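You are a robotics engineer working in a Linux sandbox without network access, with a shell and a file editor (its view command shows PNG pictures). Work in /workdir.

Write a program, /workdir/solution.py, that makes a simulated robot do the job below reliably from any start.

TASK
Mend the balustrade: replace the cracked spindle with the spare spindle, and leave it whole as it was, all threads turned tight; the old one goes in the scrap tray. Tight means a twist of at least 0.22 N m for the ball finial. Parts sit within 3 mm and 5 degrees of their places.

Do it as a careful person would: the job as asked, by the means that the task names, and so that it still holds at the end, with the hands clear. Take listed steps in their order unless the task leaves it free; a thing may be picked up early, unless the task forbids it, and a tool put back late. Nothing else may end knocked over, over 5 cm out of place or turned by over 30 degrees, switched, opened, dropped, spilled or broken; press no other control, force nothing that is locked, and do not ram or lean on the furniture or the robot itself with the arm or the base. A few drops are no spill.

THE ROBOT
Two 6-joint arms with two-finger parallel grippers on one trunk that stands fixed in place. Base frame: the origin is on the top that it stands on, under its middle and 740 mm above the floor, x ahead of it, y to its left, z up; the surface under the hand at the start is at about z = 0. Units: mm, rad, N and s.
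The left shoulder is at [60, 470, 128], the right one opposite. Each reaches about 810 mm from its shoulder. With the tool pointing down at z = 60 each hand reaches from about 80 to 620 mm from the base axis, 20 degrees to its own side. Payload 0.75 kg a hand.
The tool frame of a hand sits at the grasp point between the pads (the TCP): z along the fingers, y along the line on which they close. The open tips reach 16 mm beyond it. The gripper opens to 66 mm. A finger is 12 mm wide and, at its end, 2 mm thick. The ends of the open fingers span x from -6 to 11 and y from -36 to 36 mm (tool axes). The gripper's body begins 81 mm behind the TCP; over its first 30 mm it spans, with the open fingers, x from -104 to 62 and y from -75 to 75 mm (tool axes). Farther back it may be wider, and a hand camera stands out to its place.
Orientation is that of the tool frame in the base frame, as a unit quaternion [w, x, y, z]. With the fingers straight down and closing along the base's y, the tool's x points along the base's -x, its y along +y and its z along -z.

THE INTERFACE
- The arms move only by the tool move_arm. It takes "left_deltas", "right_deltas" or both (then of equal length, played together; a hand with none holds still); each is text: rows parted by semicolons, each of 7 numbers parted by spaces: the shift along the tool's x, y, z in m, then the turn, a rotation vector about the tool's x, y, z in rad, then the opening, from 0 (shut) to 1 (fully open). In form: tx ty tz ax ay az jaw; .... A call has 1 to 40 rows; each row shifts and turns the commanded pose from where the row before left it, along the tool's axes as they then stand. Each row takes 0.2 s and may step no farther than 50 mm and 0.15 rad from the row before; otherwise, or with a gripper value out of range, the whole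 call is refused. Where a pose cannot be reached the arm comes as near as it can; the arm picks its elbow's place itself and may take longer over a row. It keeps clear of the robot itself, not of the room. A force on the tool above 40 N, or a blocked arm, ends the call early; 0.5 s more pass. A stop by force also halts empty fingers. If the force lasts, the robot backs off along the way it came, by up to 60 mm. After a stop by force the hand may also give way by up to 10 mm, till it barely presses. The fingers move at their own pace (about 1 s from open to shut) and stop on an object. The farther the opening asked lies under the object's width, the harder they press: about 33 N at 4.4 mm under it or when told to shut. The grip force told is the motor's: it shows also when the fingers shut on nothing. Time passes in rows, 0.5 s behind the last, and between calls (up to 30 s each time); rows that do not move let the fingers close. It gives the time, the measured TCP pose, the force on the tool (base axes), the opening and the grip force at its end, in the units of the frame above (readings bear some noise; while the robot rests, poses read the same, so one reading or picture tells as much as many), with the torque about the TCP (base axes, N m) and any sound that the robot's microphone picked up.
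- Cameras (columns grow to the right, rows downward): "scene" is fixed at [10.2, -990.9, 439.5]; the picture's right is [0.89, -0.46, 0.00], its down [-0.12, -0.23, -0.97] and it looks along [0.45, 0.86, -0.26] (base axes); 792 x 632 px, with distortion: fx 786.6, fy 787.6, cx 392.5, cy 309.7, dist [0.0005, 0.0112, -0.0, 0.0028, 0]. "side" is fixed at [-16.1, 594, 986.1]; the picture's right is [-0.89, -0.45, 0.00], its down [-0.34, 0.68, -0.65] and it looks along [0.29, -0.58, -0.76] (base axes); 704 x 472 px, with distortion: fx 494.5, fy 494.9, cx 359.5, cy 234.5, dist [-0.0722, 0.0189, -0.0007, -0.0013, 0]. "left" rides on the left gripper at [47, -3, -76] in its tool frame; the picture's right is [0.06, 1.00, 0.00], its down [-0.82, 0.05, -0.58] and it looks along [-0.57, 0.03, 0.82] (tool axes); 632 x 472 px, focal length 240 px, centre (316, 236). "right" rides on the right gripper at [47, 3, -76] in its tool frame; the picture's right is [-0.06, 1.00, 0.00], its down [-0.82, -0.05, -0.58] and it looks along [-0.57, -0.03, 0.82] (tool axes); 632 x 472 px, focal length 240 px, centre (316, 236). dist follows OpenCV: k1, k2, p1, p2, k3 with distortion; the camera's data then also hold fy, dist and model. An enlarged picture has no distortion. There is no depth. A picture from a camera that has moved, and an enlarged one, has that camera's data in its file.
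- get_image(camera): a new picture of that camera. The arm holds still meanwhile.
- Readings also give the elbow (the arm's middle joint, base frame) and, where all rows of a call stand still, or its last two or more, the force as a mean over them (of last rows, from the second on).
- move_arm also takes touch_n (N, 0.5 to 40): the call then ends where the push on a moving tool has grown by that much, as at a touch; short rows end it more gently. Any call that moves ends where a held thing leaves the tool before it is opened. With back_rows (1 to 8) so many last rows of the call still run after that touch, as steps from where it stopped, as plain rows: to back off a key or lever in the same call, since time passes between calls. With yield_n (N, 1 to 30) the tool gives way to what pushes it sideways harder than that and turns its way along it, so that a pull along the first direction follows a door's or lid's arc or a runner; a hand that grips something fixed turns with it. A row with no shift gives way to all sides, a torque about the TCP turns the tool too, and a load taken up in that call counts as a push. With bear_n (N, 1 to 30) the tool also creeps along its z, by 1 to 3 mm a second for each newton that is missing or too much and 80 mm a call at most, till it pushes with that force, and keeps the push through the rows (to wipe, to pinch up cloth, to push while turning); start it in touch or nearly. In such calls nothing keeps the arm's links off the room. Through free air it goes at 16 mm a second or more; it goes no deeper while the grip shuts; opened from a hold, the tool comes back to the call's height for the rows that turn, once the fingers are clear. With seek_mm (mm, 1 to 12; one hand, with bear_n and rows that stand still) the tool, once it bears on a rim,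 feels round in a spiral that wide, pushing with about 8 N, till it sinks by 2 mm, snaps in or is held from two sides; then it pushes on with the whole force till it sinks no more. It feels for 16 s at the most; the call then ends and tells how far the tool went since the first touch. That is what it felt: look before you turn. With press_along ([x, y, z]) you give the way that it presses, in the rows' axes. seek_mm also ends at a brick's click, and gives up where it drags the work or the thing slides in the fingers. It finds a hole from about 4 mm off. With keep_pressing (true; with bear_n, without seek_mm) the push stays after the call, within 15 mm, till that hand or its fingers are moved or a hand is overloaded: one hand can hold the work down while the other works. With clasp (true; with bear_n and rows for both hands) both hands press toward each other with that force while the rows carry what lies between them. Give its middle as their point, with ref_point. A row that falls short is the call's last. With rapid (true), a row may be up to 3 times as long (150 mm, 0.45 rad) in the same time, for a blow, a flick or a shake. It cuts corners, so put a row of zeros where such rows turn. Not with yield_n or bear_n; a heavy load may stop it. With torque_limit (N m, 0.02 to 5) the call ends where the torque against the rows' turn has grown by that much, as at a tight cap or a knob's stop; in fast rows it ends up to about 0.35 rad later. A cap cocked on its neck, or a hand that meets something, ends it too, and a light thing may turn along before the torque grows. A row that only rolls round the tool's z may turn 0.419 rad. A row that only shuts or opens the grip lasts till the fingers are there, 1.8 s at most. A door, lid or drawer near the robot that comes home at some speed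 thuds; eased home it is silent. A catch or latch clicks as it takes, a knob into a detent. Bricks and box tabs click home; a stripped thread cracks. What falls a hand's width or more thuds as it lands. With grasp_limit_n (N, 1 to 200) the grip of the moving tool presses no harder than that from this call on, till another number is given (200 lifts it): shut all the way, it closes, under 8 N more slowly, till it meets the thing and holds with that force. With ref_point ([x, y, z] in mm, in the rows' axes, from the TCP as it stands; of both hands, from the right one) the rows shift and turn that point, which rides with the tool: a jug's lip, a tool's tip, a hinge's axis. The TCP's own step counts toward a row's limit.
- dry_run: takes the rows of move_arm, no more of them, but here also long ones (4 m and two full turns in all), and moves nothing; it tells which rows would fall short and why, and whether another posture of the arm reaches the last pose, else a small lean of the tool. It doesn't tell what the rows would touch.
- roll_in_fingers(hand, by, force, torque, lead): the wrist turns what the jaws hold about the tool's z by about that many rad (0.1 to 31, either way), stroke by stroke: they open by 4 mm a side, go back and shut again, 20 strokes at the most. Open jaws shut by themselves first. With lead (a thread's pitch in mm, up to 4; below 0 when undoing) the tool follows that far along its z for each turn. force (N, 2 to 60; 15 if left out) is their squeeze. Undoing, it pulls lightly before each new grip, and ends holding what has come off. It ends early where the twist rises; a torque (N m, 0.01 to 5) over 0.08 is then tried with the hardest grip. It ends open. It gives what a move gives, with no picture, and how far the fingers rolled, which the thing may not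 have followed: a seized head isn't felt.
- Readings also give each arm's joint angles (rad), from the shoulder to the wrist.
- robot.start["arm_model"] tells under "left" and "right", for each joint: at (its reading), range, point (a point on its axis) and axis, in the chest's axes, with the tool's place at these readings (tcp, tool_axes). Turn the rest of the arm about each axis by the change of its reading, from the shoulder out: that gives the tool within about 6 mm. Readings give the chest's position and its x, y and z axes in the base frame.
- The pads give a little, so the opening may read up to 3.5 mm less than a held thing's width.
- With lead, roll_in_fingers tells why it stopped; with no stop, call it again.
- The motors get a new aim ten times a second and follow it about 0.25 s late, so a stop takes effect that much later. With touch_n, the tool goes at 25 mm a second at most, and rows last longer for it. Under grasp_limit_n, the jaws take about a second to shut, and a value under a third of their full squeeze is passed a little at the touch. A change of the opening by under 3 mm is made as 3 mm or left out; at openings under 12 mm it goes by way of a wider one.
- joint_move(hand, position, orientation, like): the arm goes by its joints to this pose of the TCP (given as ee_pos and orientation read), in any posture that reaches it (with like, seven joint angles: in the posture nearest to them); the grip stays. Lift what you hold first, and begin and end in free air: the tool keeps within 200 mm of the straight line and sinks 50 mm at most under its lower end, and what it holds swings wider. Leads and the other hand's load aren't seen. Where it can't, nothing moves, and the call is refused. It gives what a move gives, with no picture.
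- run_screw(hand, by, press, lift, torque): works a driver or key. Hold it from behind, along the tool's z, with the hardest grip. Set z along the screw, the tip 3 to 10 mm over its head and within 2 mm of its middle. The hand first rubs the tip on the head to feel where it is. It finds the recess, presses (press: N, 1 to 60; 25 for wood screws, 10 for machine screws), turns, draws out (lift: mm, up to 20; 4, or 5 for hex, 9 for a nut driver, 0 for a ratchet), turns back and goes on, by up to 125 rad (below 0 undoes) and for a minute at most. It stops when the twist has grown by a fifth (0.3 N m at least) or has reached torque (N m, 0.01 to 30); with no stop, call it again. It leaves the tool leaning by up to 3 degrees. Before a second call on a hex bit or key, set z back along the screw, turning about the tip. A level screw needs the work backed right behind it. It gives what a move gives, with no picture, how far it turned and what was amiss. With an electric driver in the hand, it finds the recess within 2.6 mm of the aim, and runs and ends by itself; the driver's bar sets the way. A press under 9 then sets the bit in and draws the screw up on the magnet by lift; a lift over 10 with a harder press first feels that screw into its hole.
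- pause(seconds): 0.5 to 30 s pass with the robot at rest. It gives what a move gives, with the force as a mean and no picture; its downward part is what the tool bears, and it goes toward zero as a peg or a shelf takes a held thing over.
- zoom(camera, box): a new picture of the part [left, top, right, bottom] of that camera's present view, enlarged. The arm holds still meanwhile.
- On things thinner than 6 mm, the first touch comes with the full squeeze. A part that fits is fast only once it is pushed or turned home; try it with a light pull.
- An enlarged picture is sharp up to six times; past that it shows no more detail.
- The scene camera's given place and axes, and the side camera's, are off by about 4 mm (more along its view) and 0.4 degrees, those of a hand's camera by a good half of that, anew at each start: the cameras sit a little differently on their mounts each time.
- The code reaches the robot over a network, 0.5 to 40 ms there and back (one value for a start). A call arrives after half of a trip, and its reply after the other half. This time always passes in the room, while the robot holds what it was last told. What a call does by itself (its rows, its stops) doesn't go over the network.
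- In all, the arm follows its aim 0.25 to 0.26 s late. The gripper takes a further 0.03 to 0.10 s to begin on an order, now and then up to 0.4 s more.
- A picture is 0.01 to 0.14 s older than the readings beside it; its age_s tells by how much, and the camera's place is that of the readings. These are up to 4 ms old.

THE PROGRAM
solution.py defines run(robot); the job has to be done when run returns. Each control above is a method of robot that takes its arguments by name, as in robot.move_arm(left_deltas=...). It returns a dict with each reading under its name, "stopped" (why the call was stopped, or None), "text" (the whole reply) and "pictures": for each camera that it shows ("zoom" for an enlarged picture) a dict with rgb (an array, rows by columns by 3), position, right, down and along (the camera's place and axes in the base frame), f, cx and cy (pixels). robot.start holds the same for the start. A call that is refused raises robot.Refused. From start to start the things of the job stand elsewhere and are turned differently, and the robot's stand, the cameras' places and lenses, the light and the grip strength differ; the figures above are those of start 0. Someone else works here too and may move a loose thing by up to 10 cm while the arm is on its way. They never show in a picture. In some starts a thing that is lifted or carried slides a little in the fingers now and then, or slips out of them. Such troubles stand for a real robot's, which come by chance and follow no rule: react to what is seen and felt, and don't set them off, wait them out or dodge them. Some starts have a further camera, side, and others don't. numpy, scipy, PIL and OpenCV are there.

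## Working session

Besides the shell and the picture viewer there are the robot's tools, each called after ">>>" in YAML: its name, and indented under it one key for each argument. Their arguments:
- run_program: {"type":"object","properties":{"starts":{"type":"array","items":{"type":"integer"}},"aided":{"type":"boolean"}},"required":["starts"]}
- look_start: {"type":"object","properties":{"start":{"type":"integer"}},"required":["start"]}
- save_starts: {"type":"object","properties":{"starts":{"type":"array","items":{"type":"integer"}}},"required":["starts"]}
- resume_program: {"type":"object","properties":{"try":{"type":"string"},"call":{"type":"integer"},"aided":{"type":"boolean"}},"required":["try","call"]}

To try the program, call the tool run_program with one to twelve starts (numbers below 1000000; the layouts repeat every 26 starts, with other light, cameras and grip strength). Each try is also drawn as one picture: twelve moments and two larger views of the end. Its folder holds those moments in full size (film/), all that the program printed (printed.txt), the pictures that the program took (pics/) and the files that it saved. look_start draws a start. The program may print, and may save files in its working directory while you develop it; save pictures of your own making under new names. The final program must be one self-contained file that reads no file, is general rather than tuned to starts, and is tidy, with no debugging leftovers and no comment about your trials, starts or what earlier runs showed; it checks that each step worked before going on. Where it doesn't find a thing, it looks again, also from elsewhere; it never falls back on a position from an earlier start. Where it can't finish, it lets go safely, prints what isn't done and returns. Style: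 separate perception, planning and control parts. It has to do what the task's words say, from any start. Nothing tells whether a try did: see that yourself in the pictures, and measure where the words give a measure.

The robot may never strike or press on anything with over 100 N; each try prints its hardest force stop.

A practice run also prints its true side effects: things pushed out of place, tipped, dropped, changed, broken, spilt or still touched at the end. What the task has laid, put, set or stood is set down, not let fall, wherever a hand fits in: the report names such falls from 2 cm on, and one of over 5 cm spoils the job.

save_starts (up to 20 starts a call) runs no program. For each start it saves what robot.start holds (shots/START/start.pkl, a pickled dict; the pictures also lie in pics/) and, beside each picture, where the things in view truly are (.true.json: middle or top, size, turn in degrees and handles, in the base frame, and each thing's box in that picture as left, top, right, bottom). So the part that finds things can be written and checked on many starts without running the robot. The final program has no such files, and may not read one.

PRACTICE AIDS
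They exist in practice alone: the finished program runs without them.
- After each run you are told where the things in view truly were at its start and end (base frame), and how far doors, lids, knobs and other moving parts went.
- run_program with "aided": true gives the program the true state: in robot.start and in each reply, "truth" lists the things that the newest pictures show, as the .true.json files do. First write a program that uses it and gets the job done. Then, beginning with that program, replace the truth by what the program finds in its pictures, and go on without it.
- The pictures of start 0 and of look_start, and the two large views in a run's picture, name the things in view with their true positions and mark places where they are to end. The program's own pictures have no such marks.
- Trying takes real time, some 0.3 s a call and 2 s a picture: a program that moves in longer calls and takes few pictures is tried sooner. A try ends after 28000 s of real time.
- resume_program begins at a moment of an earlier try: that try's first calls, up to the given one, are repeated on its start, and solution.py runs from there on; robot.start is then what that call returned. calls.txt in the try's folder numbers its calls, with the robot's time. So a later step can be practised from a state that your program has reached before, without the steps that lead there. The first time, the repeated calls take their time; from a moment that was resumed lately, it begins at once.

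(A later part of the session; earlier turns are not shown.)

```bash
cd /workdir && ls && wc -l src/* && cat src/a_geom.py src/b_edges.py
```

```text
chk.py
dev.py
fing.pkl
fits.pkl
lib0.py
meas.py
mont.py
mounts.pkl
pics
runs
shots
solution.py
src
start0
summ.py
t1.py
t2.py
t3.py
t4.py
t5.py
t6.py
t7.py
t8.py
vis0.py
   90 src/a_geom.py
  340 src/b_edges.py
   51 src/c_models.py
   57 src/d_kin.py
  538 total
"""Mend the balustrade: swap the cracked spindle for the spare one.

The file has four parts: geometry, perception, planning and control, followed by the job itself.
Lengths are in mm and poses are 4 x 4 matrices in the robot's base frame unless stated otherwise.
"""
import numpy as np
import cv2
from scipy.optimize import least_squares
from scipy.spatial.transform import Rotation

# ======================================================================================
# Geometry
# ======================================================================================

UP = np.array([0.0, 0.0, 1.0])
DEG = np.pi / 180


def unit(v):
    v = np.asarray(v, float)
    return v / np.maximum(np.linalg.norm(v, axis=-1, keepdims=True), 1e-12)


def rot(vector):
    return cv2.Rodrigues(np.asarray(vector, float))[0]


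def rot_z(angle):
    return rot([0, 0, angle])


def rotvec(matrix):
    return Rotation.from_matrix(matrix).as_rotvec()


def frame(position=(0, 0, 0), axes=None):
    pose = np.eye(4)
    pose[:3, 3] = position
    if axes is not None:
        pose[:3, :3] = axes
    return pose


def inverse(pose):
    return frame(-pose[:3, :3].T @ pose[:3, 3], pose[:3, :3].T)


def apply(pose, points):
    return np.asarray(points, float) @ pose[:3, :3].T + pose[:3, 3]


def nudged(pose, step):
    """The pose shifted by step[:3] and turned about its origin by step[3:], in outer axes."""
    return frame(pose[:3, 3] + step[:3], rot(step[3:]) @ pose[:3, :3])


def shifted(pose, shift):
    return frame(pose[:3, 3] + shift, pose[:3, :3])


def difference(pose, other):
    """The step for which nudged(other, step) is pose."""
    return np.r_[pose[:3, 3] - other[:3, 3], rotvec(pose[:3, :3] @ other[:3, :3].T)]


def spread(shift, turn_degrees):
    """Six standard deviations of a pose."""
    return np.r_[np.broadcast_to(shift, 3), np.broadcast_to(turn_degrees, 3) * DEG]


def heading(pose):
    return np.arctan2(pose[1, 0], pose[0, 0])


def tilt(pose):
    return np.arccos(np.clip(pose[2, 2], -1, 1))


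def wrapped(angle, period=2 * np.pi):
    return (angle + period / 2) % period - period / 2


def turning(start, end):
    """The least rotation that takes one direction to another."""
    start, end = unit(start), unit(end)
    axis = np.cross(start, end)
    if np.linalg.norm(axis) < 1e-9:
        return np.eye(3) if start @ end > 0 else rot(np.pi * unit(np.cross(start, [0.6, 0.8, 0.0])))
    return rot(unit(axis) * np.arctan2(np.linalg.norm(axis), start @ end))


# ======================================================================================
# Perception: fitting outlines of known solids to the edges in a picture
# ======================================================================================


class Box:
    """A box along the axes of its body."""

    def __init__(self, centre, size, stuff, trusted=True):
        self.centre, self.half = np.array(centre, float), np.array(size, float) / 2
        self.stuff, self.trusted = stuff, trusted

    def hull(self):
        signs = np.array([[a, b, c] for a in (-1, 1) for b in (-1, 1) for c in (-1, 1)])
        return self.centre + signs * self.half

    def hit(self, eye, rays):
        rays = np.where(np.abs(rays) < 1e-9, 1e-9, rays)
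        a, b = (self.centre - self.half - eye) / rays, (self.centre + self.half - eye) / rays
        near, far = np.minimum(a, b).max(1), np.maximum(a, b).min(1)
        return np.where((near < far) & (near > 0), near, np.inf)

    def outline(self, eye, step):
        """Points on the silhouette seen from the eye, with their outward normals."""
        points, normals = [np.zeros((0, 3))], [np.zeros((0, 3))]
        offset = eye - self.centre
        for k in range(3):
            i, j = (k + 1) % 3, (k + 2) % 3
            for a, b in ((-1, -1), (-1, 1), (1, -1), (1, 1)):
                if (a * offset[i] > self.half[i]) == (b * offset[j] > self.half[j]):
                    continue
                out = np.zeros(3)
                out[i], out[j] = a, b
                along = np.outer(spaced(step - self.half[k], self.half[k] - step, step), np.eye(3)[k])
                points.append(self.centre + out * self.half + along)
                normal = unit(np.cross(np.eye(3)[k], offset - out * self.half))
                normals.append(np.tile(normal * np.sign(normal @ out), (len(along), 1)))
        return np.vstack(points), np.vstack(normals)


class Ball:
    def __init__(self, centre, radius, stuff, trusted=True):
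        self.centre, self.radius = np.array(centre, float), radius
        self.stuff, self.trusted = stuff, trusted

    def hull(self):
        around = ring(np.linspace(0, 2 * np.pi, 12, endpoint=False))
        return self.centre + self.radius * np.vstack(
            [around * np.cos(a) + UP * np.sin(a) for a in np.linspace(-1.5, 1.5, 7)])

    def hit(self, eye, rays):
        middle = rays @ (self.centre - eye)
        square = self.radius ** 2 - np.sum((self.centre - eye) ** 2) + middle ** 2
        return np.where((square > 0) & (middle > 0), middle - np.sqrt(np.abs(square)), np.inf)

    def outline(self, eye, step):
        offset = eye - self.centre
        share = min(self.radius / np.linalg.norm(offset), 0.99)
        around = ring(spaced(0, 2 * np.pi, step / self.radius)) @ turning(UP, offset).T
        normals = share * unit(offset) + np.sqrt(1 - share ** 2) * around
        return self.centre + self.radius * normals, normals


class Lathe:
    """A solid turned about an upright axis of its body; the profile lists (height, radius)."""

    def __init__(self, centre, profile, stuff, trusted=True):
        self.centre = np.array(centre, float)
        self.profile = np.array([(profile[0][0], 0), *profile, (profile[-1][0], 0)], float)
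        self.stuff, self.trusted = stuff, trusted

    def hull(self):
        around = ring(np.linspace(0, 2 * np.pi, 12, endpoint=False))
        return self.centre + np.vstack([around * r + UP * z for z, r in self.profile[1:-1]])

    def hit(self, eye, rays):
        eye = eye - self.centre
        nearest = np.full(len(rays), np.inf)
        level = np.maximum(np.sum(rays[:, :2] ** 2, 1), 1e-12)
        miss = (rays[:, 0] * eye[1] - rays[:, 1] * eye[0]) ** 2 / level
        close = miss < self.profile[:, 1].max() ** 2
        rays, found = rays[close], nearest[close]
        with np.errstate(divide='ignore', invalid='ignore'):
            for (z0, r0), (z1, r1) in zip(self.profile, self.profile[1:]):
                if z0 == z1:
                    t = (z0 - eye[2]) / rays[:, 2]
                    r = np.linalg.norm(eye[:2] + t[:, None] * rays[:, :2], axis=1)
                    found = np.where((t > 0) & (t < found) & ((r - r0) * (r - r1) <= 0), t, found)
                    continue
                slope = (r1 - r0) / (z1 - z0)
                r = r0 + slope * (eye[2] - z0)
                a = level[close] - (slope * rays[:, 2]) ** 2
                b = rays[:, :2] @ eye[:2] - r * slope * rays[:, 2]
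                root = np.sqrt(b * b - a * (eye[:2] @ eye[:2] - r * r))
                for t in ((-b - root) / a, (-b + root) / a):
                    z = eye[2] + t * rays[:, 2]
                    found = np.where((t > 0) & (t < found) & (z >= z0) & (z <= z1), t, found)
        nearest[close] = found
        return nearest

    def outline(self, eye, step):
        eye = eye - self.centre
        run = np.diff(self.profile, axis=0)
        faces = unit(np.c_[run[:, 0], -run[:, 1]])
        away, bearing = max(np.hypot(*eye[:2]), 1e-6), np.arctan2(eye[1], eye[0])
        points, normals = [np.zeros((0, 3))], [np.zeros((0, 3))]
        for k, (z, r) in enumerate(self.profile[:-1]):
            out, up = faces[k]
            cosine = (r - up * (eye[2] - z) / out) / away if out > 1e-6 else 2
            if abs(cosine) < 1:
                zr = self.profile[k] + np.outer(spaced(0, 1, step / np.linalg.norm(run[k])), run[k])
                for radial in ring(bearing + np.array([-1, 1]) * np.arccos(cosine)):
                    points.append(np.outer(zr[:, 1], radial) + np.outer(zr[:, 0], UP))
                    normals.append(np.tile(out * radial + up * UP, (len(zr), 1)))
            if k and faces[k - 1, 0] * up - faces[k - 1, 1] * out > 0:
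                radial = ring(spaced(0, 2 * np.pi, step / r))
                rim = r * radial + z * UP
                sides = [face[0] * radial + face[1] * UP for face in faces[k - 1:k + 1]]
                facing = [np.sum(side * (eye - rim), 1) for side in sides]
                normal = unit(sides[0] * np.abs(facing[1])[:, None] + sides[1] * np.abs(facing[0])[:, None])
                points.append(rim[facing[0] * facing[1] < 0])
                normals.append(normal[facing[0] * facing[1] < 0])
        return self.centre + np.vstack(points), np.vstack(normals)


class Hole:
    """The mouth of an upright bore, seen from above."""
    stuff = 'hole'

    def __init__(self, centre, radius, trusted=True):
        self.centre, self.radius, self.trusted = np.array(centre, float), radius, trusted

    def hull(self):
        return self.centre + self.radius * ring(np.linspace(0, 2 * np.pi, 12, endpoint=False))

    def hit(self, eye, rays):
        t = (self.centre[2] + 0.05 - eye[2]) / np.minimum(rays[:, 2], -1e-9)
        inside = np.linalg.norm(eye[:2] + t[:, None] * rays[:, :2] - self.centre[:2], axis=1) < self.radius
        return np.where(inside & (t > 0), t, np.inf)

    def outline(self, eye, step):
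        radial = ring(spaced(0, 2 * np.pi, 0.7 * step / self.radius))
        points = self.centre + self.radius * radial
        normals = unit(np.cross(np.cross(UP, radial), eye - points))
        return points, normals * np.sign(np.sum(normals * radial, 1))[:, None]


def ring(angles):
    return np.c_[np.cos(angles), np.sin(angles), np.zeros(len(angles))]


def spaced(low, high, step):
    count = max(1, int(round((high - low) / step)))
    return low + (np.arange(count) + 0.5) * (high - low) / count


class Body:
    """Shapes that move as one. Only the outline of a measured body is matched to a picture."""

    def __init__(self, shapes, pose, measured=True):
        self.shapes, self.pose, self.measured = shapes, pose, measured


class View:
    """A picture, free of distortion, with its pinhole model."""

    def __init__(self, picture):
        rgb = np.ascontiguousarray(picture['rgb'], np.uint8)
        self.f, self.centre = float(picture['f']), np.array([picture['cx'], picture['cy']]) - 0.5
        if picture.get('dist') is not None:
            lens = np.array([[self.f, 0, self.centre[0]], [0, picture.get('fy', self.f), self.centre[1]], [0, 0, 1]])
            ideal = lens.copy()
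            ideal[1, 1] = self.f
            rgb = cv2.undistort(rgb, lens, np.asarray(picture['dist'], float), None, ideal)
        self.rgb = rgb.astype(np.float32)
        self.size = np.array(rgb.shape[1::-1])
        axes = np.c_[picture['right'], picture['down'], picture['along']]
        self.told = frame(picture['position'], Rotation.from_matrix(axes).as_matrix())
        self.blind = np.zeros(rgb.shape[:2], np.uint8)

    def project(self, camera, points):
        local = apply(inverse(camera), points)
        return self.centre + self.f * local[..., :2] / np.maximum(local[..., 2:], 1.0)

    def rays(self, camera, pixels):
        flat = (np.atleast_2d(pixels) - self.centre) / self.f
        return unit(np.c_[flat, np.ones(len(flat))]) @ camera[:3, :3].T

    def on_level(self, camera, pixels, height):
        """Where the rays of these pixels meet a level plane."""
        rays = self.rays(camera, pixels)
        return camera[:3, 3] + rays * ((height - camera[2, 3]) / np.minimum(rays[:, 2:], -0.05))

    def sees(self, pixels, margin=3):
        inside = np.all((pixels >= margin) & (pixels <= self.size - 1 - margin), axis=-1)
        spot = np.clip(np.round(pixels), 0, self.size - 1).astype(int)
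        return inside & (self.blind[spot[..., 1], spot[..., 0]] == 0)

    def colours(self, pixels):
        flat = np.asarray(pixels, np.float32).reshape(len(pixels), -1, 2)
        found = cv2.remap(self.rgb, flat, None, cv2.INTER_LINEAR, borderMode=cv2.BORDER_REPLICATE)
        return found.reshape(np.shape(pixels)[:-1] + (3,))

    def silhouette(self, camera, bodies, scale=1.0):
        mask = np.zeros(np.round(self.size[::-1] * scale).astype(int), np.uint8)
        for body in bodies:
            for shape in body.shapes:
                pixels = (self.project(camera, apply(body.pose, shape.hull())) + 0.5) * scale - 0.5
                corners = np.round(np.clip(pixels, -1e4, 1e4) * 8).astype(np.int32)
                cv2.fillConvexPoly(mask, cv2.convexHull(corners), 1, shift=3)
        return mask


def tones(rgb):
    """Warmth (log red over green), blueness (log blue over green) and log brightness."""
    logs = np.log(np.maximum(rgb, 0) + 6)
    return np.stack([logs[..., 0] - logs[..., 1], logs[..., 2] - logs[..., 1], logs.mean(-1)], -1)


# For (inside, outside): weights on the tones, scaled so that a clear edge makes a step of about 1.
CONTRASTS = {
    ('wood', 'table'): (1.4, 0, 0),
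    ('dark', 'table'): (1.6, 0, 0),
    ('pale', 'table'): (1.3, -1.3, 0),
    ('grey', 'table'): (2.0, 0, -0.7),
    ('red', 'table'): (0.9, 0, 0),
    ('pale', 'wood'): (-2.6, 0, 0.4),
    ('grey', 'wood'): (-2.5, 0, 0),
    ('dark', 'wood'): (-1.0, 0, -1.3),
    ('hole', 'wood'): (0, 0, -1.3),
    ('pale', 'red'): (-1.4, 0, 0),
    ('grey', 'red'): (-1.2, 0, 0),
}
CONTRASTS.update({(b, a): tuple(-w for w in weights) for (a, b), weights in list(CONTRASTS.items())
                  if (b, a) not in CONTRASTS and a != 'hole'})


def first_hits(eye, rays, bodies):
    """For each ray, the distance to the first surface and what that surface is made of."""
    depth, stuff = np.full(len(rays), np.inf), np.full(len(rays), 'table', dtype='U6')
    for body in bodies:
        local_eye, local_rays = apply(inverse(body.pose), eye), rays @ body.pose[:3, :3]
        for shape in body.shapes:
            distance = shape.hit(local_eye, local_rays)
            stuff[distance < depth] = shape.stuff
            depth = np.minimum(depth, distance)
    return depth, stuff


def expected_edges(view, camera, bodies, spacing=3.0):
    """The outline points that should show: body index, body point, pixel, pixel normal, contrast."""
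    eye, parts = camera[:3, 3], []
    for index, body in enumerate(bodies):
        local_eye = apply(inverse(body.pose), eye)
        for shape in body.shapes if body.measured else ():
            if shape.trusted:
                step = max(spacing * np.linalg.norm(local_eye - shape.centre) / view.f, 0.5)
                points, normals = shape.outline(local_eye, step)
                parts.append((np.full(len(points), index), points, apply(body.pose, points),
                              normals @ body.pose[:3, :3].T, np.full(len(points), shape.stuff, dtype='U6')))
    owner, local, points, normals, stuff = (np.concatenate(column) for column in zip(*parts))
    pixels = view.project(camera, points)
    keep = view.sees(pixels) & ((points - eye) @ camera[:3, 2] > 10)
    owner, local, points, stuff, pixels = owner[keep], local[keep], points[keep], stuff[keep], pixels[keep]
    across = unit((normals[keep] @ camera[:3, :3])[:, :2])
    probes = np.concatenate([pixels + across * offset for offset in (-3, -0.4, 0.4, 3)])
    depth, met = (column.reshape(4, -1) for column in first_hits(eye, view.rays(camera, probes), bodies))
    distance = np.linalg.norm(points - eye, axis=1)
    weights = np.array([CONTRASTS.get(pair, (0, 0, 0)) for pair in zip(stuff, met[2])]).reshape(-1, 3)
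    keep = ((met[0] == stuff) & (met[1] == stuff) & (met[2] == met[3]) & weights.any(1)
            & (depth[2] > distance - 3) & (depth[1] > distance - 25))
    return owner[keep], local[keep], pixels[keep], across[keep], weights[keep]


def find_edges(view, pixels, across, weights, reach):
    """Along each normal, the offset in pixels of the best matching edge, and its strength."""
    if not len(pixels):
        return np.zeros(0), np.zeros(0)
    offsets = np.arange(-reach - 4, reach + 5.0)
    line = pixels[:, None] + offsets[None, :, None] * across[:, None]
    aside = across[:, None, ::-1] * [1, -1]
    colours = sum(view.colours(line + aside * side) for side in (-1, 0, 1)) / 3
    feature = np.sum(tones(colours) * weights[:, None], -1)
    count = 2 * reach + 1
    step = sum(feature[:, 4 - k:4 - k + count] - feature[:, 4 + k:4 + k + count] for k in (1, 2, 3)) / 3
    seen = view.sees(line, 0)
    step = np.where(seen[:, 1:1 + count] & seen[:, 7:7 + count], step, 0)
    rows = np.arange(len(pixels))
    peak = (step >= np.c_[step[:, :1] + 1, step[:, :-1]]) & (step >= np.c_[step[:, 1:], step[:, -1:] + 1])
    score = np.where(peak, np.minimum(step, 0.8), 0) * np.exp(-0.5 * (offsets[4:-4] / reach) ** 2)
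    best = score.argmax(1)
    strength = np.where(score[rows, best] > 0, step[rows, best], 0)
    window = colours[rows[:, None], best[:, None] + np.arange(1, 8)]
    change = window[:, 0] - window[:, -1]
    inside = np.sum((window[:, 1:-1] - window[:, -1:]) * change[:, None], -1) / (np.sum(change ** 2, -1)[:, None] + 1)
    return offsets[best + 4] + np.clip(np.clip(inside, 0, 1).sum(1) - 2.5, -1.5, 1.5), strength


class Fit:
    """Parameters in units of their prior spread, with the evidence that backs them."""

    def __init__(self, values, covariance, matched, expected):
        self.values, self.covariance, self.matched, self.expected = values, covariance, matched, expected
        self.share = matched / max(expected, 1)


def fit_outlines(views, layout, count, reaches=(10, 6, 3, 3), start=None, edges=expected_edges):
    """Fit parameters with a unit normal prior. layout(values) gives (camera poses, bodies)."""
    values = np.zeros(count) if start is None else np.array(start, float)
    matched, expected, information = 0, 0, np.eye(count)
    for reach in reaches:
        cameras, bodies = layout(values)
        sights = []
        for view, camera in zip(views, cameras):
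            owner, local, pixels, across, weights = edges(view, camera, bodies)
            offset, strength = find_edges(view, pixels, across, weights, reach)
            sights.append((owner, local, pixels + across * offset[:, None], across, strength))
        clear = np.concatenate([sight[4] for sight in sights]) > 0.3

        def misses(trial):
            trial_cameras, trial_bodies = layout(trial)
            poses = np.array([body.pose for body in trial_bodies])
            found = []
            for view, camera, (owner, local, target, across, _) in zip(views, trial_cameras, sights):
                points = np.einsum('nij,nj->ni', poses[owner, :3, :3], local) + poses[owner, :3, 3]
                found.append(np.sum((view.project(camera, points) - target) * across, 1))
            return np.concatenate(found)

        miss = misses(values)
        slopes = np.array([(misses(values + 0.01 * axis) - miss) / 0.01 for axis in np.eye(count)]).T
        step, noise = np.zeros(count), max(1.0, reach / 3)
        for width in np.geomspace(reach, max(0.7, reach / 6), 6):
            weight = clear / (1 + ((miss + slopes @ step) / width) ** 2) ** 2 / noise ** 2
            information = slopes.T @ (slopes * weight[:, None]) + np.eye(count)
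            step = -np.linalg.solve(information, slopes.T @ (weight * miss) + values)
        values = values + step
        matched, expected = int(np.sum(clear & (np.abs(miss + slopes @ step) < 1.2))), len(miss)
    return Fit(values, np.linalg.inv(information), matched, expected)
```

```bash
cd /workdir && cat src/c_models.py src/d_kin.py dev.py && cat t5.py | head -70 && cat solution.py
```

```text
# ======================================================================================
# Perception: the gripper and the parts of the job
# ======================================================================================

# Straight edges of the finger on the tool's +y side, from its gripping face: tip, far side, back.
FINGER_EDGES = np.array([[[6.5, 0.15, 15.4], [-0.5, 0.0, 14.95]],
                         [[-3.4, 0.66, 9.0], [-22.9, 6.06, -45.0]],
                         [[9.8, 4.5, 9.2], [16.15, 18.26, -22.2]]])
FINGER_HULLS = (np.array([[8.8, 0, 15.5], [-1.4, 0, 15.5], [8.7, 2, 15.5], [-29, 7.5, -62], [-25, 8, -72],
                          [23, 33, -56], [22, 6, -48]]),
                np.array([[x, y, z] for x, z in ((22, -47), (30, -50), (34, -57), (30, -70), (-20, -70))
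                          for y in (6, 38)]))


def finger_points(points, side, gap):
    return points * [1, side, 1] + [0, side * gap / 2, 0]


def hide_fingers(view, mount, gap):
    """Mark the pixels that the hand's own fingers cover."""
    for side in (-1, 1):
        for hull in FINGER_HULLS:
            pixels = view.project(mount, finger_points(hull, side, gap))
            cv2.fillConvexPoly(view.blind, cv2.convexHull(np.round(pixels).astype(np.int32)), 1)
    view.blind = cv2.dilate(view.blind, np.ones((5, 5), np.uint8))


def fit_mount(view, mount, gap):
    """Where a hand's camera truly sits on its tool, from the edges of the fingers."""
    scale = spread(2.2, 0.2)

    def edges(_, camera, __):
        points, ahead, inside = [], [], []
        for side in (-1, 1):
            for start, end in FINGER_EDGES:
                share = spaced(0, 1, 1.2 / np.linalg.norm(end - start))[:, None]
                points.append(finger_points(start + share * (end - start), side, gap))
                ahead.append(finger_points(start + (share + 0.01) * (end - start), side, gap))
                inside.append(finger_points(np.tile([6, 4, -10], (len(share), 1)), side, gap))
        pixels, ahead, inside = (view.project(camera, np.vstack(p)) for p in (points, ahead, inside))
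        across = unit(ahead - pixels)[:, ::-1] * [1, -1]
        across *= np.sign(np.sum(across * (pixels - inside), 1))[:, None]
        return np.zeros(len(pixels), int), np.vstack(points), pixels, across, np.tile([0, 0, -0.8], (len(pixels), 1))

    def layout(values):
        return [nudged(mount, values * scale)], [Body([], np.eye(4))]

    fit = fit_outlines([view], layout, 6, (30, 14, 6, 3, 3), edges=edges)
    return nudged(mount, fit.values * scale), fit


class Kinematics:
    """One six-joint arm with a spherical wrist, built from the robot's own description of it."""
    JOINTS = [0, 1, 3, 4, 5, 6]

    def __init__(self, model, chest):
        self.limits = np.array(model['range'])[self.JOINTS]
        axes, points, pose = [], [], chest
        for joint in self.JOINTS:
            axis, point = unit(model['axis'][joint]), np.array(model['point'][joint])
            axes.append(pose[:3, :3] @ axis)
            points.append(apply(pose, point))
            back = rot(-axis * model['at'][joint])
            pose = pose @ frame(point - back @ point, back)
        self.axes, self.points = np.array(axes), np.array(points)
        self.home = pose @ frame(model['tcp'], Rotation.from_matrix(np.array(model['tool_axes']).T).as_matrix())
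        self.shoulder = self.points[1]

    def chain(self, angles):
        """The tool's pose, and each joint's axis and a point on it."""
        turn, shift, axes, points = np.eye(3), np.zeros(3), [], []
        for axis, point, angle in zip(self.axes, self.points, angles):
            axes.append(turn @ axis)
            points.append(turn @ point + shift)
            turn = turn @ rot(axis * angle)
            shift = points[-1] - turn @ point
        return frame(shift, turn) @ self.home, np.array(axes), np.array(points)

    def tool(self, angles):
        return self.chain(angles)[0]

    def jacobian(self, angles):
        pose, axes, points = self.chain(angles)
        return np.vstack([np.cross(axes, pose[:3, 3] - points).T, axes.T])

    def solve(self, pose, near):
        """The elbow-up joint angles for a pose, as near as may be to the given ones; None if out of reach."""
        upper, fore = self.points[2] - self.shoulder, np.linalg.norm(self.points[4] - self.points[2])
        wrist = apply(pose @ inverse(self.home), self.points[4]) - self.shoulder
        length, span = np.linalg.norm(upper), np.linalg.norm(wrist)
        if not 100 < span < length + fore - 1:
            return None
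        crook = np.arctan2(upper[0], upper[2])
        rise = np.arccos((span ** 2 + length ** 2 - fore ** 2) / (2 * span * length))
        bend = np.arccos((span ** 2 - length ** 2 - fore ** 2) / (2 * fore * length))
        first = [np.arctan2(wrist[1], wrist[0]) * np.sign(self.axes[0, 2]),
                 np.arctan2(np.hypot(*wrist[:2]), wrist[2]) - rise - crook, bend + crook]
        rest = self.tool([*first, 0, 0, 0])[:3, :3] @ self.home[:3, :3].T
        rest = rest.T @ pose[:3, :3] @ self.home[:3, :3].T
        roll, pitch = np.arctan2(rest[1, 2], rest[0, 2]), np.arccos(np.clip(rest[2, 2], -1, 1))
        spin = np.arctan2(rest[2, 1], -rest[2, 0])
        signs = np.sign(self.axes[3:] @ [0, 1, 1])
        options = [np.r_[first, signs * wrapped(np.array([roll + flip, side * pitch, spin + flip]))]
                   for flip, side in ((0, 1), (np.pi, -1))]
        best = min(options, key=lambda angles: abs(angles[3] - near[3]))
        return best if np.all((best >= self.limits[:, 0]) & (best <= self.limits[:, 1])) else None

import glob, pickle, json, sys, time
for _f in sorted(glob.glob('/workdir/src/[a-y]_*.py')): exec(compile(open(_f).read(),_f,'exec'))
np.set_printoptions(linewidth=200,suppress=True,precision=2)
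def draw(view,camera,bodies,scale=2,edges=None,reach=3,box=None):
    im=cv2.resize(view.rgb.clip(0,255).astype('u1')[...,::-1].copy(),None,fx=scale,fy=scale,interpolation=cv2.INTER_CUBIC)
    bl=cv2.resize(view.blind,None,fx=scale,fy=scale,interpolation=cv2.INTER_NEAREST)>0
    im[bl]=(im[bl]*0.7+np.array([60,0,0])).astype('u1')
    o,l,p,a,w=(edges or expected_edges)(view,camera,bodies)
    off,st=find_edges(view,p,a,w,reach)
    for q,f,s in zip(p,off,st):
        c=(0,255,0) if s>0.3 and abs(f)<1.2 else (0,0,255) if s>0.3 else (255,0,255)
        cv2.circle(im,tuple(np.round(((q+.5)*scale-.5)*8).astype(int)),8,c,-1,cv2.LINE_AA,3)
    if box is not None: im=im[int(box[1]*scale):int(box[3]*scale),int(box[0]*scale):int(box[2]*scale)]
    return im
def tile(ims,cols,out='/workdir/pics/a.png'):
    h=max(i.shape[0] for i in ims); w=max(i.shape[1] for i in ims); rows=(len(ims)+cols-1)//cols
    o=np.zeros((h*rows,w*cols,3),'u1')
    for k,i in enumerate(ims): o[k//cols*h:k//cols*h+i.shape[0],k%cols*w:k%cols*w+i.shape[1]]=i
    cv2.imwrite(out,o)
def rpose(r,h):
    q=r[h+'_orientation']; return frame(r[h+'_ee_pos'],Rotation.from_quat([q[1],q[2],q[3],q[0]]).as_matrix())
def loadpic(f):
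    j=json.load(open(f[:-4]+'.json')); j['rgb']=cv2.imread(f)[...,::-1]; return j
from dev import *
M=pickle.load(open('mounts.pkl','rb'))
D0=dict(bx0=-30,bx1=70,by=175,bh=22,cx=24,cy1=204.3,cy0=165.3,ch=33.5,hr=5.55,ballz=164.3,ballr=17.1,rw=16,rl=168,rz=138,ccx=24.8)
def shapes(D):
    S=[Box([(D['bx0']+D['bx1'])/2,0,D['bh']/2],[D['bx1']-D['bx0'],2*D['by'],D['bh']],'wood'),Box([0,0,D['rz']-8],[2*D['rw'],2*D['rl'],16],'wood')]
    for s in(-1,1):
        S+=[Box([D['ccx'],s*(D['cy1']+D['cy0'])/2,D['ch']/2],[2*D['cx'],D['cy1']-D['cy0'],D['ch']],'pale'),
            Box([0,s*145,72],[28,28,100],'wood',False),Ball([0,s*145,D['ballz']],D['ballr'],'dark'),Lathe([0,s*145,138],[(0,13),(10,13)],'dark',False)]
    for y in(-87,-29,29,87): S+=[Lathe([0,y,22],[(0,11),(99,11)],'other',False),Hole([0,y,D['rz']],D['hr'])]
    return S
if __name__=='__main__':
  data=[]; ims=[]
  for s in (1,3,9,12):
    log,_,st=pickle.load(open(f'runs/005_start{s}/log.pkl','rb'))
    B=frame([t for t in st['truth'] if t['name']=='top rail'][0]['centre']); B[2,3]=0
    for h in ('right','left'):
        L=[(r,View(p)) for hh,r,p in log if hh==h]
        mt,f=fit_mount(L[0][1],M[h],66); print(s,h,difference(mt,M[h])*[1,1,1,57,57,57],f.share,np.sqrt(np.diag(f.covariance))*spread(2.2,11.4))
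        for i,(r,v) in enumerate(L):
            if i in(1,2,3): continue
            hide_fingers(v,mt,r[h+'_finger_gap']); T=rpose(r,h); sc=spread(10,3); bodies=[Body(shapes(D0),B)]
            t=time.time(); f=fit_outlines([v],lambda x:([nudged(T,x*sc)@mt],bodies),6,(40,25,15,8,4,3,3)); 
            print('   ',np.round(f.values*sc*[1,1,1,57,57,57],1),f.matched,round(f.share,2),np.sqrt(np.diag(f.covariance))*sc*[1,1,1,57,57,57],round(time.time()-t,2)) if s==3 or f.share<0.6 else 0
            data.append((s,h,r,v,mt,nudged(T,f.values*sc),B,f.share))
            if s==3 and i in (0,6,10): ims.append(draw(v,nudged(T,f.values*sc)@mt,bodies,1))
  tile(ims,3); pickle.dump([(s,h,r,mt,T,B,sh) for s,h,r,v,mt,T,B,sh in data],open('fits.pkl','wb'))
"""Mend the balustrade: swap the cracked spindle for the spare one.

The file has four parts: geometry, perception, planning and control, followed by the job itself.
Lengths are in mm and poses are 4 x 4 matrices in the robot's base frame unless stated otherwise.
"""
import numpy as np
import cv2
from scipy.optimize import least_squares
from scipy.spatial.transform import Rotation

# ======================================================================================
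# Geometry
# ======================================================================================

UP = np.array([0.0, 0.0, 1.0])
DEG = np.pi / 180


def unit(v):
    v = np.asarray(v, float)
    return v / np.maximum(np.linalg.norm(v, axis=-1, keepdims=True), 1e-12)


def rot(vector):
    return cv2.Rodrigues(np.asarray(vector, float))[0]


def rot_z(angle):
    return rot([0, 0, angle])


def rotvec(matrix):
    return Rotation.from_matrix(matrix).as_rotvec()


def frame(position=(0, 0, 0), axes=None):
    pose = np.eye(4)
    pose[:3, 3] = position
    if axes is not None:
        pose[:3, :3] = axes
    return pose


def inverse(pose):
    return frame(-pose[:3, :3].T @ pose[:3, 3], pose[:3, :3].T)


def apply(pose, points):
    return np.asarray(points, float) @ pose[:3, :3].T + pose[:3, 3]


def nudged(pose, step):
    """The pose shifted by step[:3] and turned about its origin by step[3:], in outer axes."""
    return frame(pose[:3, 3] + step[:3], rot(step[3:]) @ pose[:3, :3])


def shifted(pose, shift):
    return frame(pose[:3, 3] + shift, pose[:3, :3])


def difference(pose, other):
    """The step for which nudged(other, step) is pose."""
    return np.r_[pose[:3, 3] - other[:3, 3], rotvec(pose[:3, :3] @ other[:3, :3].T)]


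def spread(shift, turn_degrees):
    """Six standard deviations of a pose."""
    return np.r_[np.broadcast_to(shift, 3), np.broadcast_to(turn_degrees, 3) * DEG]


def heading(pose):
    return np.arctan2(pose[1, 0], pose[0, 0])


def tilt(pose):
    return np.arccos(np.clip(pose[2, 2], -1, 1))


def wrapped(angle, period=2 * np.pi):
    return (angle + period / 2) % period - period / 2


def turning(start, end):
    """The least rotation that takes one direction to another."""
    start, end = unit(start), unit(end)
    axis = np.cross(start, end)
    if np.linalg.norm(axis) < 1e-9:
        return np.eye(3) if start @ end > 0 else rot(np.pi * unit(np.cross(start, [0.6, 0.8, 0.0])))
    return rot(unit(axis) * np.arctan2(np.linalg.norm(axis), start @ end))


class Kinematics:
    """One six-joint arm with a spherical wrist, built from the robot's own description of it."""
    JOINTS = [0, 1, 3, 4, 5, 6]

    def __init__(self, model, chest):
        self.limits = np.array(model['range'])[self.JOINTS]
        axes, points, pose = [], [], chest
        for joint in self.JOINTS:
            axis, point = unit(model['axis'][joint]), np.array(model['point'][joint])
            axes.append(pose[:3, :3] @ axis)
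            points.append(apply(pose, point))
            back = rot(-axis * model['at'][joint])
            pose = pose @ frame(point - back @ point, back)
        self.axes, self.points = np.array(axes), np.array(points)
        self.home = pose @ frame(model['tcp'], Rotation.from_matrix(np.array(model['tool_axes']).T).as_matrix())
        self.shoulder = self.points[1]

    def chain(self, angles):
        """The tool's pose, and each joint's axis and a point on it."""
        turn, shift, axes, points = np.eye(3), np.zeros(3), [], []
        for axis, point, angle in zip(self.axes, self.points, angles):
            axes.append(turn @ axis)
            points.append(turn @ point + shift)
            turn = turn @ rot(axis * angle)
            shift = points[-1] - turn @ point
        return frame(shift, turn) @ self.home, np.array(axes), np.array(points)

    def tool(self, angles):
        return self.chain(angles)[0]

    def jacobian(self, angles):
        pose, axes, points = self.chain(angles)
        return np.vstack([np.cross(axes, pose[:3, 3] - points).T, axes.T])

    def solve(self, pose, near):
        """The elbow-up joint angles for a pose, as near as may be to the given ones; None if out of reach."""
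        upper, fore = self.points[2] - self.shoulder, np.linalg.norm(self.points[4] - self.points[2])
        wrist = apply(pose @ inverse(self.home), self.points[4]) - self.shoulder
        length, span = np.linalg.norm(upper), np.linalg.norm(wrist)
        if not 100 < span < length + fore - 1:
            return None
        crook = np.arctan2(upper[0], upper[2])
        rise = np.arccos((span ** 2 + length ** 2 - fore ** 2) / (2 * span * length))
        bend = np.arccos((span ** 2 - length ** 2 - fore ** 2) / (2 * fore * length))
        first = [np.arctan2(wrist[1], wrist[0]) * np.sign(self.axes[0, 2]),
                 np.arctan2(np.hypot(*wrist[:2]), wrist[2]) - rise - crook, bend + crook]
        rest = self.tool([*first, 0, 0, 0])[:3, :3] @ self.home[:3, :3].T
        rest = rest.T @ pose[:3, :3] @ self.home[:3, :3].T
        roll, pitch = np.arctan2(rest[1, 2], rest[0, 2]), np.arccos(np.clip(rest[2, 2], -1, 1))
        spin = np.arctan2(rest[2, 1], -rest[2, 0])
        signs = np.sign(self.axes[3:] @ [0, 1, 1])
        options = [np.r_[first, signs * wrapped(np.array([roll + flip, side * pitch, spin + flip]))]
                   for flip, side in ((0, 1), (np.pi, -1))]
        best = min(options, key=lambda angles: abs(angles[3] - near[3]))
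        return best if np.all((best >= self.limits[:, 0]) & (best <= self.limits[:, 1])) else None

import numpy as np, pickle
from scipy.spatial.transform import Rotation as Rot
def pose(r,h):
    T=np.eye(4); q=r[h+'_orientation']; T[:3,:3]=Rot.from_quat([q[1],q[2],q[3],q[0]]).as_matrix(); T[:3,3]=r[h+'_ee_pos']; return T
def down(p,yaw=0,lean=0):
    T=np.eye(4); T[:3,:3]=Rot.from_euler('z',yaw,degrees=True).as_matrix()@Rot.from_euler('y',-lean,degrees=True).as_matrix()@np.diag([-1.,1,-1]); T[:3,3]=p; return T
def rows(A,B,jaw,step=30,astep=0.12,hold=2):
    rv=Rot.from_matrix(A[:3,:3].T@B[:3,:3]).as_rotvec(); d=B[:3,3]-A[:3,3]
    n=max(1,int(np.ceil(max(np.linalg.norm(d)/step,np.linalg.norm(rv)/astep))))
    out=[]; R=A[:3,:3]
    for i in range(n):
        t=R.T@d/n/1000; out.append(' '.join('%.6f'%v for v in [*t,*(rv/n),jaw])); R=R@Rot.from_rotvec(rv/n).as_matrix()
    out+=['0 0 0 0 0 0 %.3f'%jaw]*hold
    return '; '.join(out)
def err(A,B):
    return np.round(B[:3,3]-A[:3,3],1), np.round(np.degrees(Rot.from_matrix(B[:3,:3]@A[:3,:3].T).as_rotvec()),2)
def run(robot):
    r=robot.start; log=[]; mlog=[]
    K={h:Kinematics(r['arm_model'][h],frame([0,0,128])) for h in('left','right')}
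    C={h:pose(r,h) for h in ('left','right')}
    T={t['name']:t for t in r['truth']}
    bx,by,_=T['top rail']['centre']
    def path(h,poses,jaw,hold):
        nonlocal r
        A=C[h]; out=[]
        for B in poses:
            out+=rows(A,B,jaw,step=40,astep=0.14,hold=0).split('; '); A=B
        out+=['0 0 0 0 0 0 %.3f'%jaw]*hold
        for i in range(0,len(out),40): r=robot.move_arm(**{h+'_deltas':'; '.join(out[i:i+40])})
        C[h]=A
        q=K[h].solve(C[h],np.zeros(6)); qr=K[h].solve(pose(r,h),q)
        return q,qr
    def go(h,B,jaw=1,pic=True,dither=True,hold=2):
        q=K[h].solve(B,np.zeros(6))
        if q is None or q[2]<0.5 or q[4]>2.1: print('skip',np.round(B[:3,3])); return
        q,qr=path(h,[B],jaw,hold); e1=qr-q; e2=None
        if dither:
            w=np.array([0.008,0.012,0.018,0.02,0.02,0.02])
            ps=[]
            for a in (1.0,-0.8,0.6,-0.45,0.3,-0.15): ps+=[K[h].tool(q+w*a)@inverse(K[h].tool(q))@B]*2
            q,qr=path(h,ps+[B],jaw,1); e2=qr-q
            print(h,np.round(q,2),np.round(e1*1000),np.round(e2*1000),err(B,pose(r,h))[0],r['stopped'])
        mlog.append((h,q,e1,e2))
        if pic:
            p=robot.get_image(camera=h)['pictures'][h]
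            log.append((h,{k:v for k,v in r.items() if k not in('truth',)},p))
    for h,s in (('right',-1),('left',1)):
        y=by+145*s
        go(h,down([bx-10,y,310]))
        for jaw in (0.7,0.4,0.1): go(h,down([bx-10,y,310]),jaw,dither=False,hold=5)
        go(h,down([bx,y,240]))
        go(h,down([bx,y,240],-45*s))
        go(h,down([bx,y,240],-90*s))
        go(h,down([bx,y,240],-135*s))
        go(h,down([bx,y+60*s,260],-90*s))
        go(h,down([bx+20,y-70*s,240],20*s))
        go(h,down([bx+40,y-30*s,280],0,-15))
        go(h,down([bx-10,y-110*s,240],0))
        go(h,down([bx-20,y+20*s,250],-30*s,20))
        go(h,down([bx+10,y-100*s,250],-70*s,30))
        go(h,down([bx+10,y-160*s,250],-70*s,35))
        go(h,down([bx-10,y,310]))
        go(h,down([300,400*s,330]),pic=False)
    pickle.dump((log,mlog,{k:v for k,v in robot.start.items() if k!='pictures'}),open('log.pkl','wb'))
```

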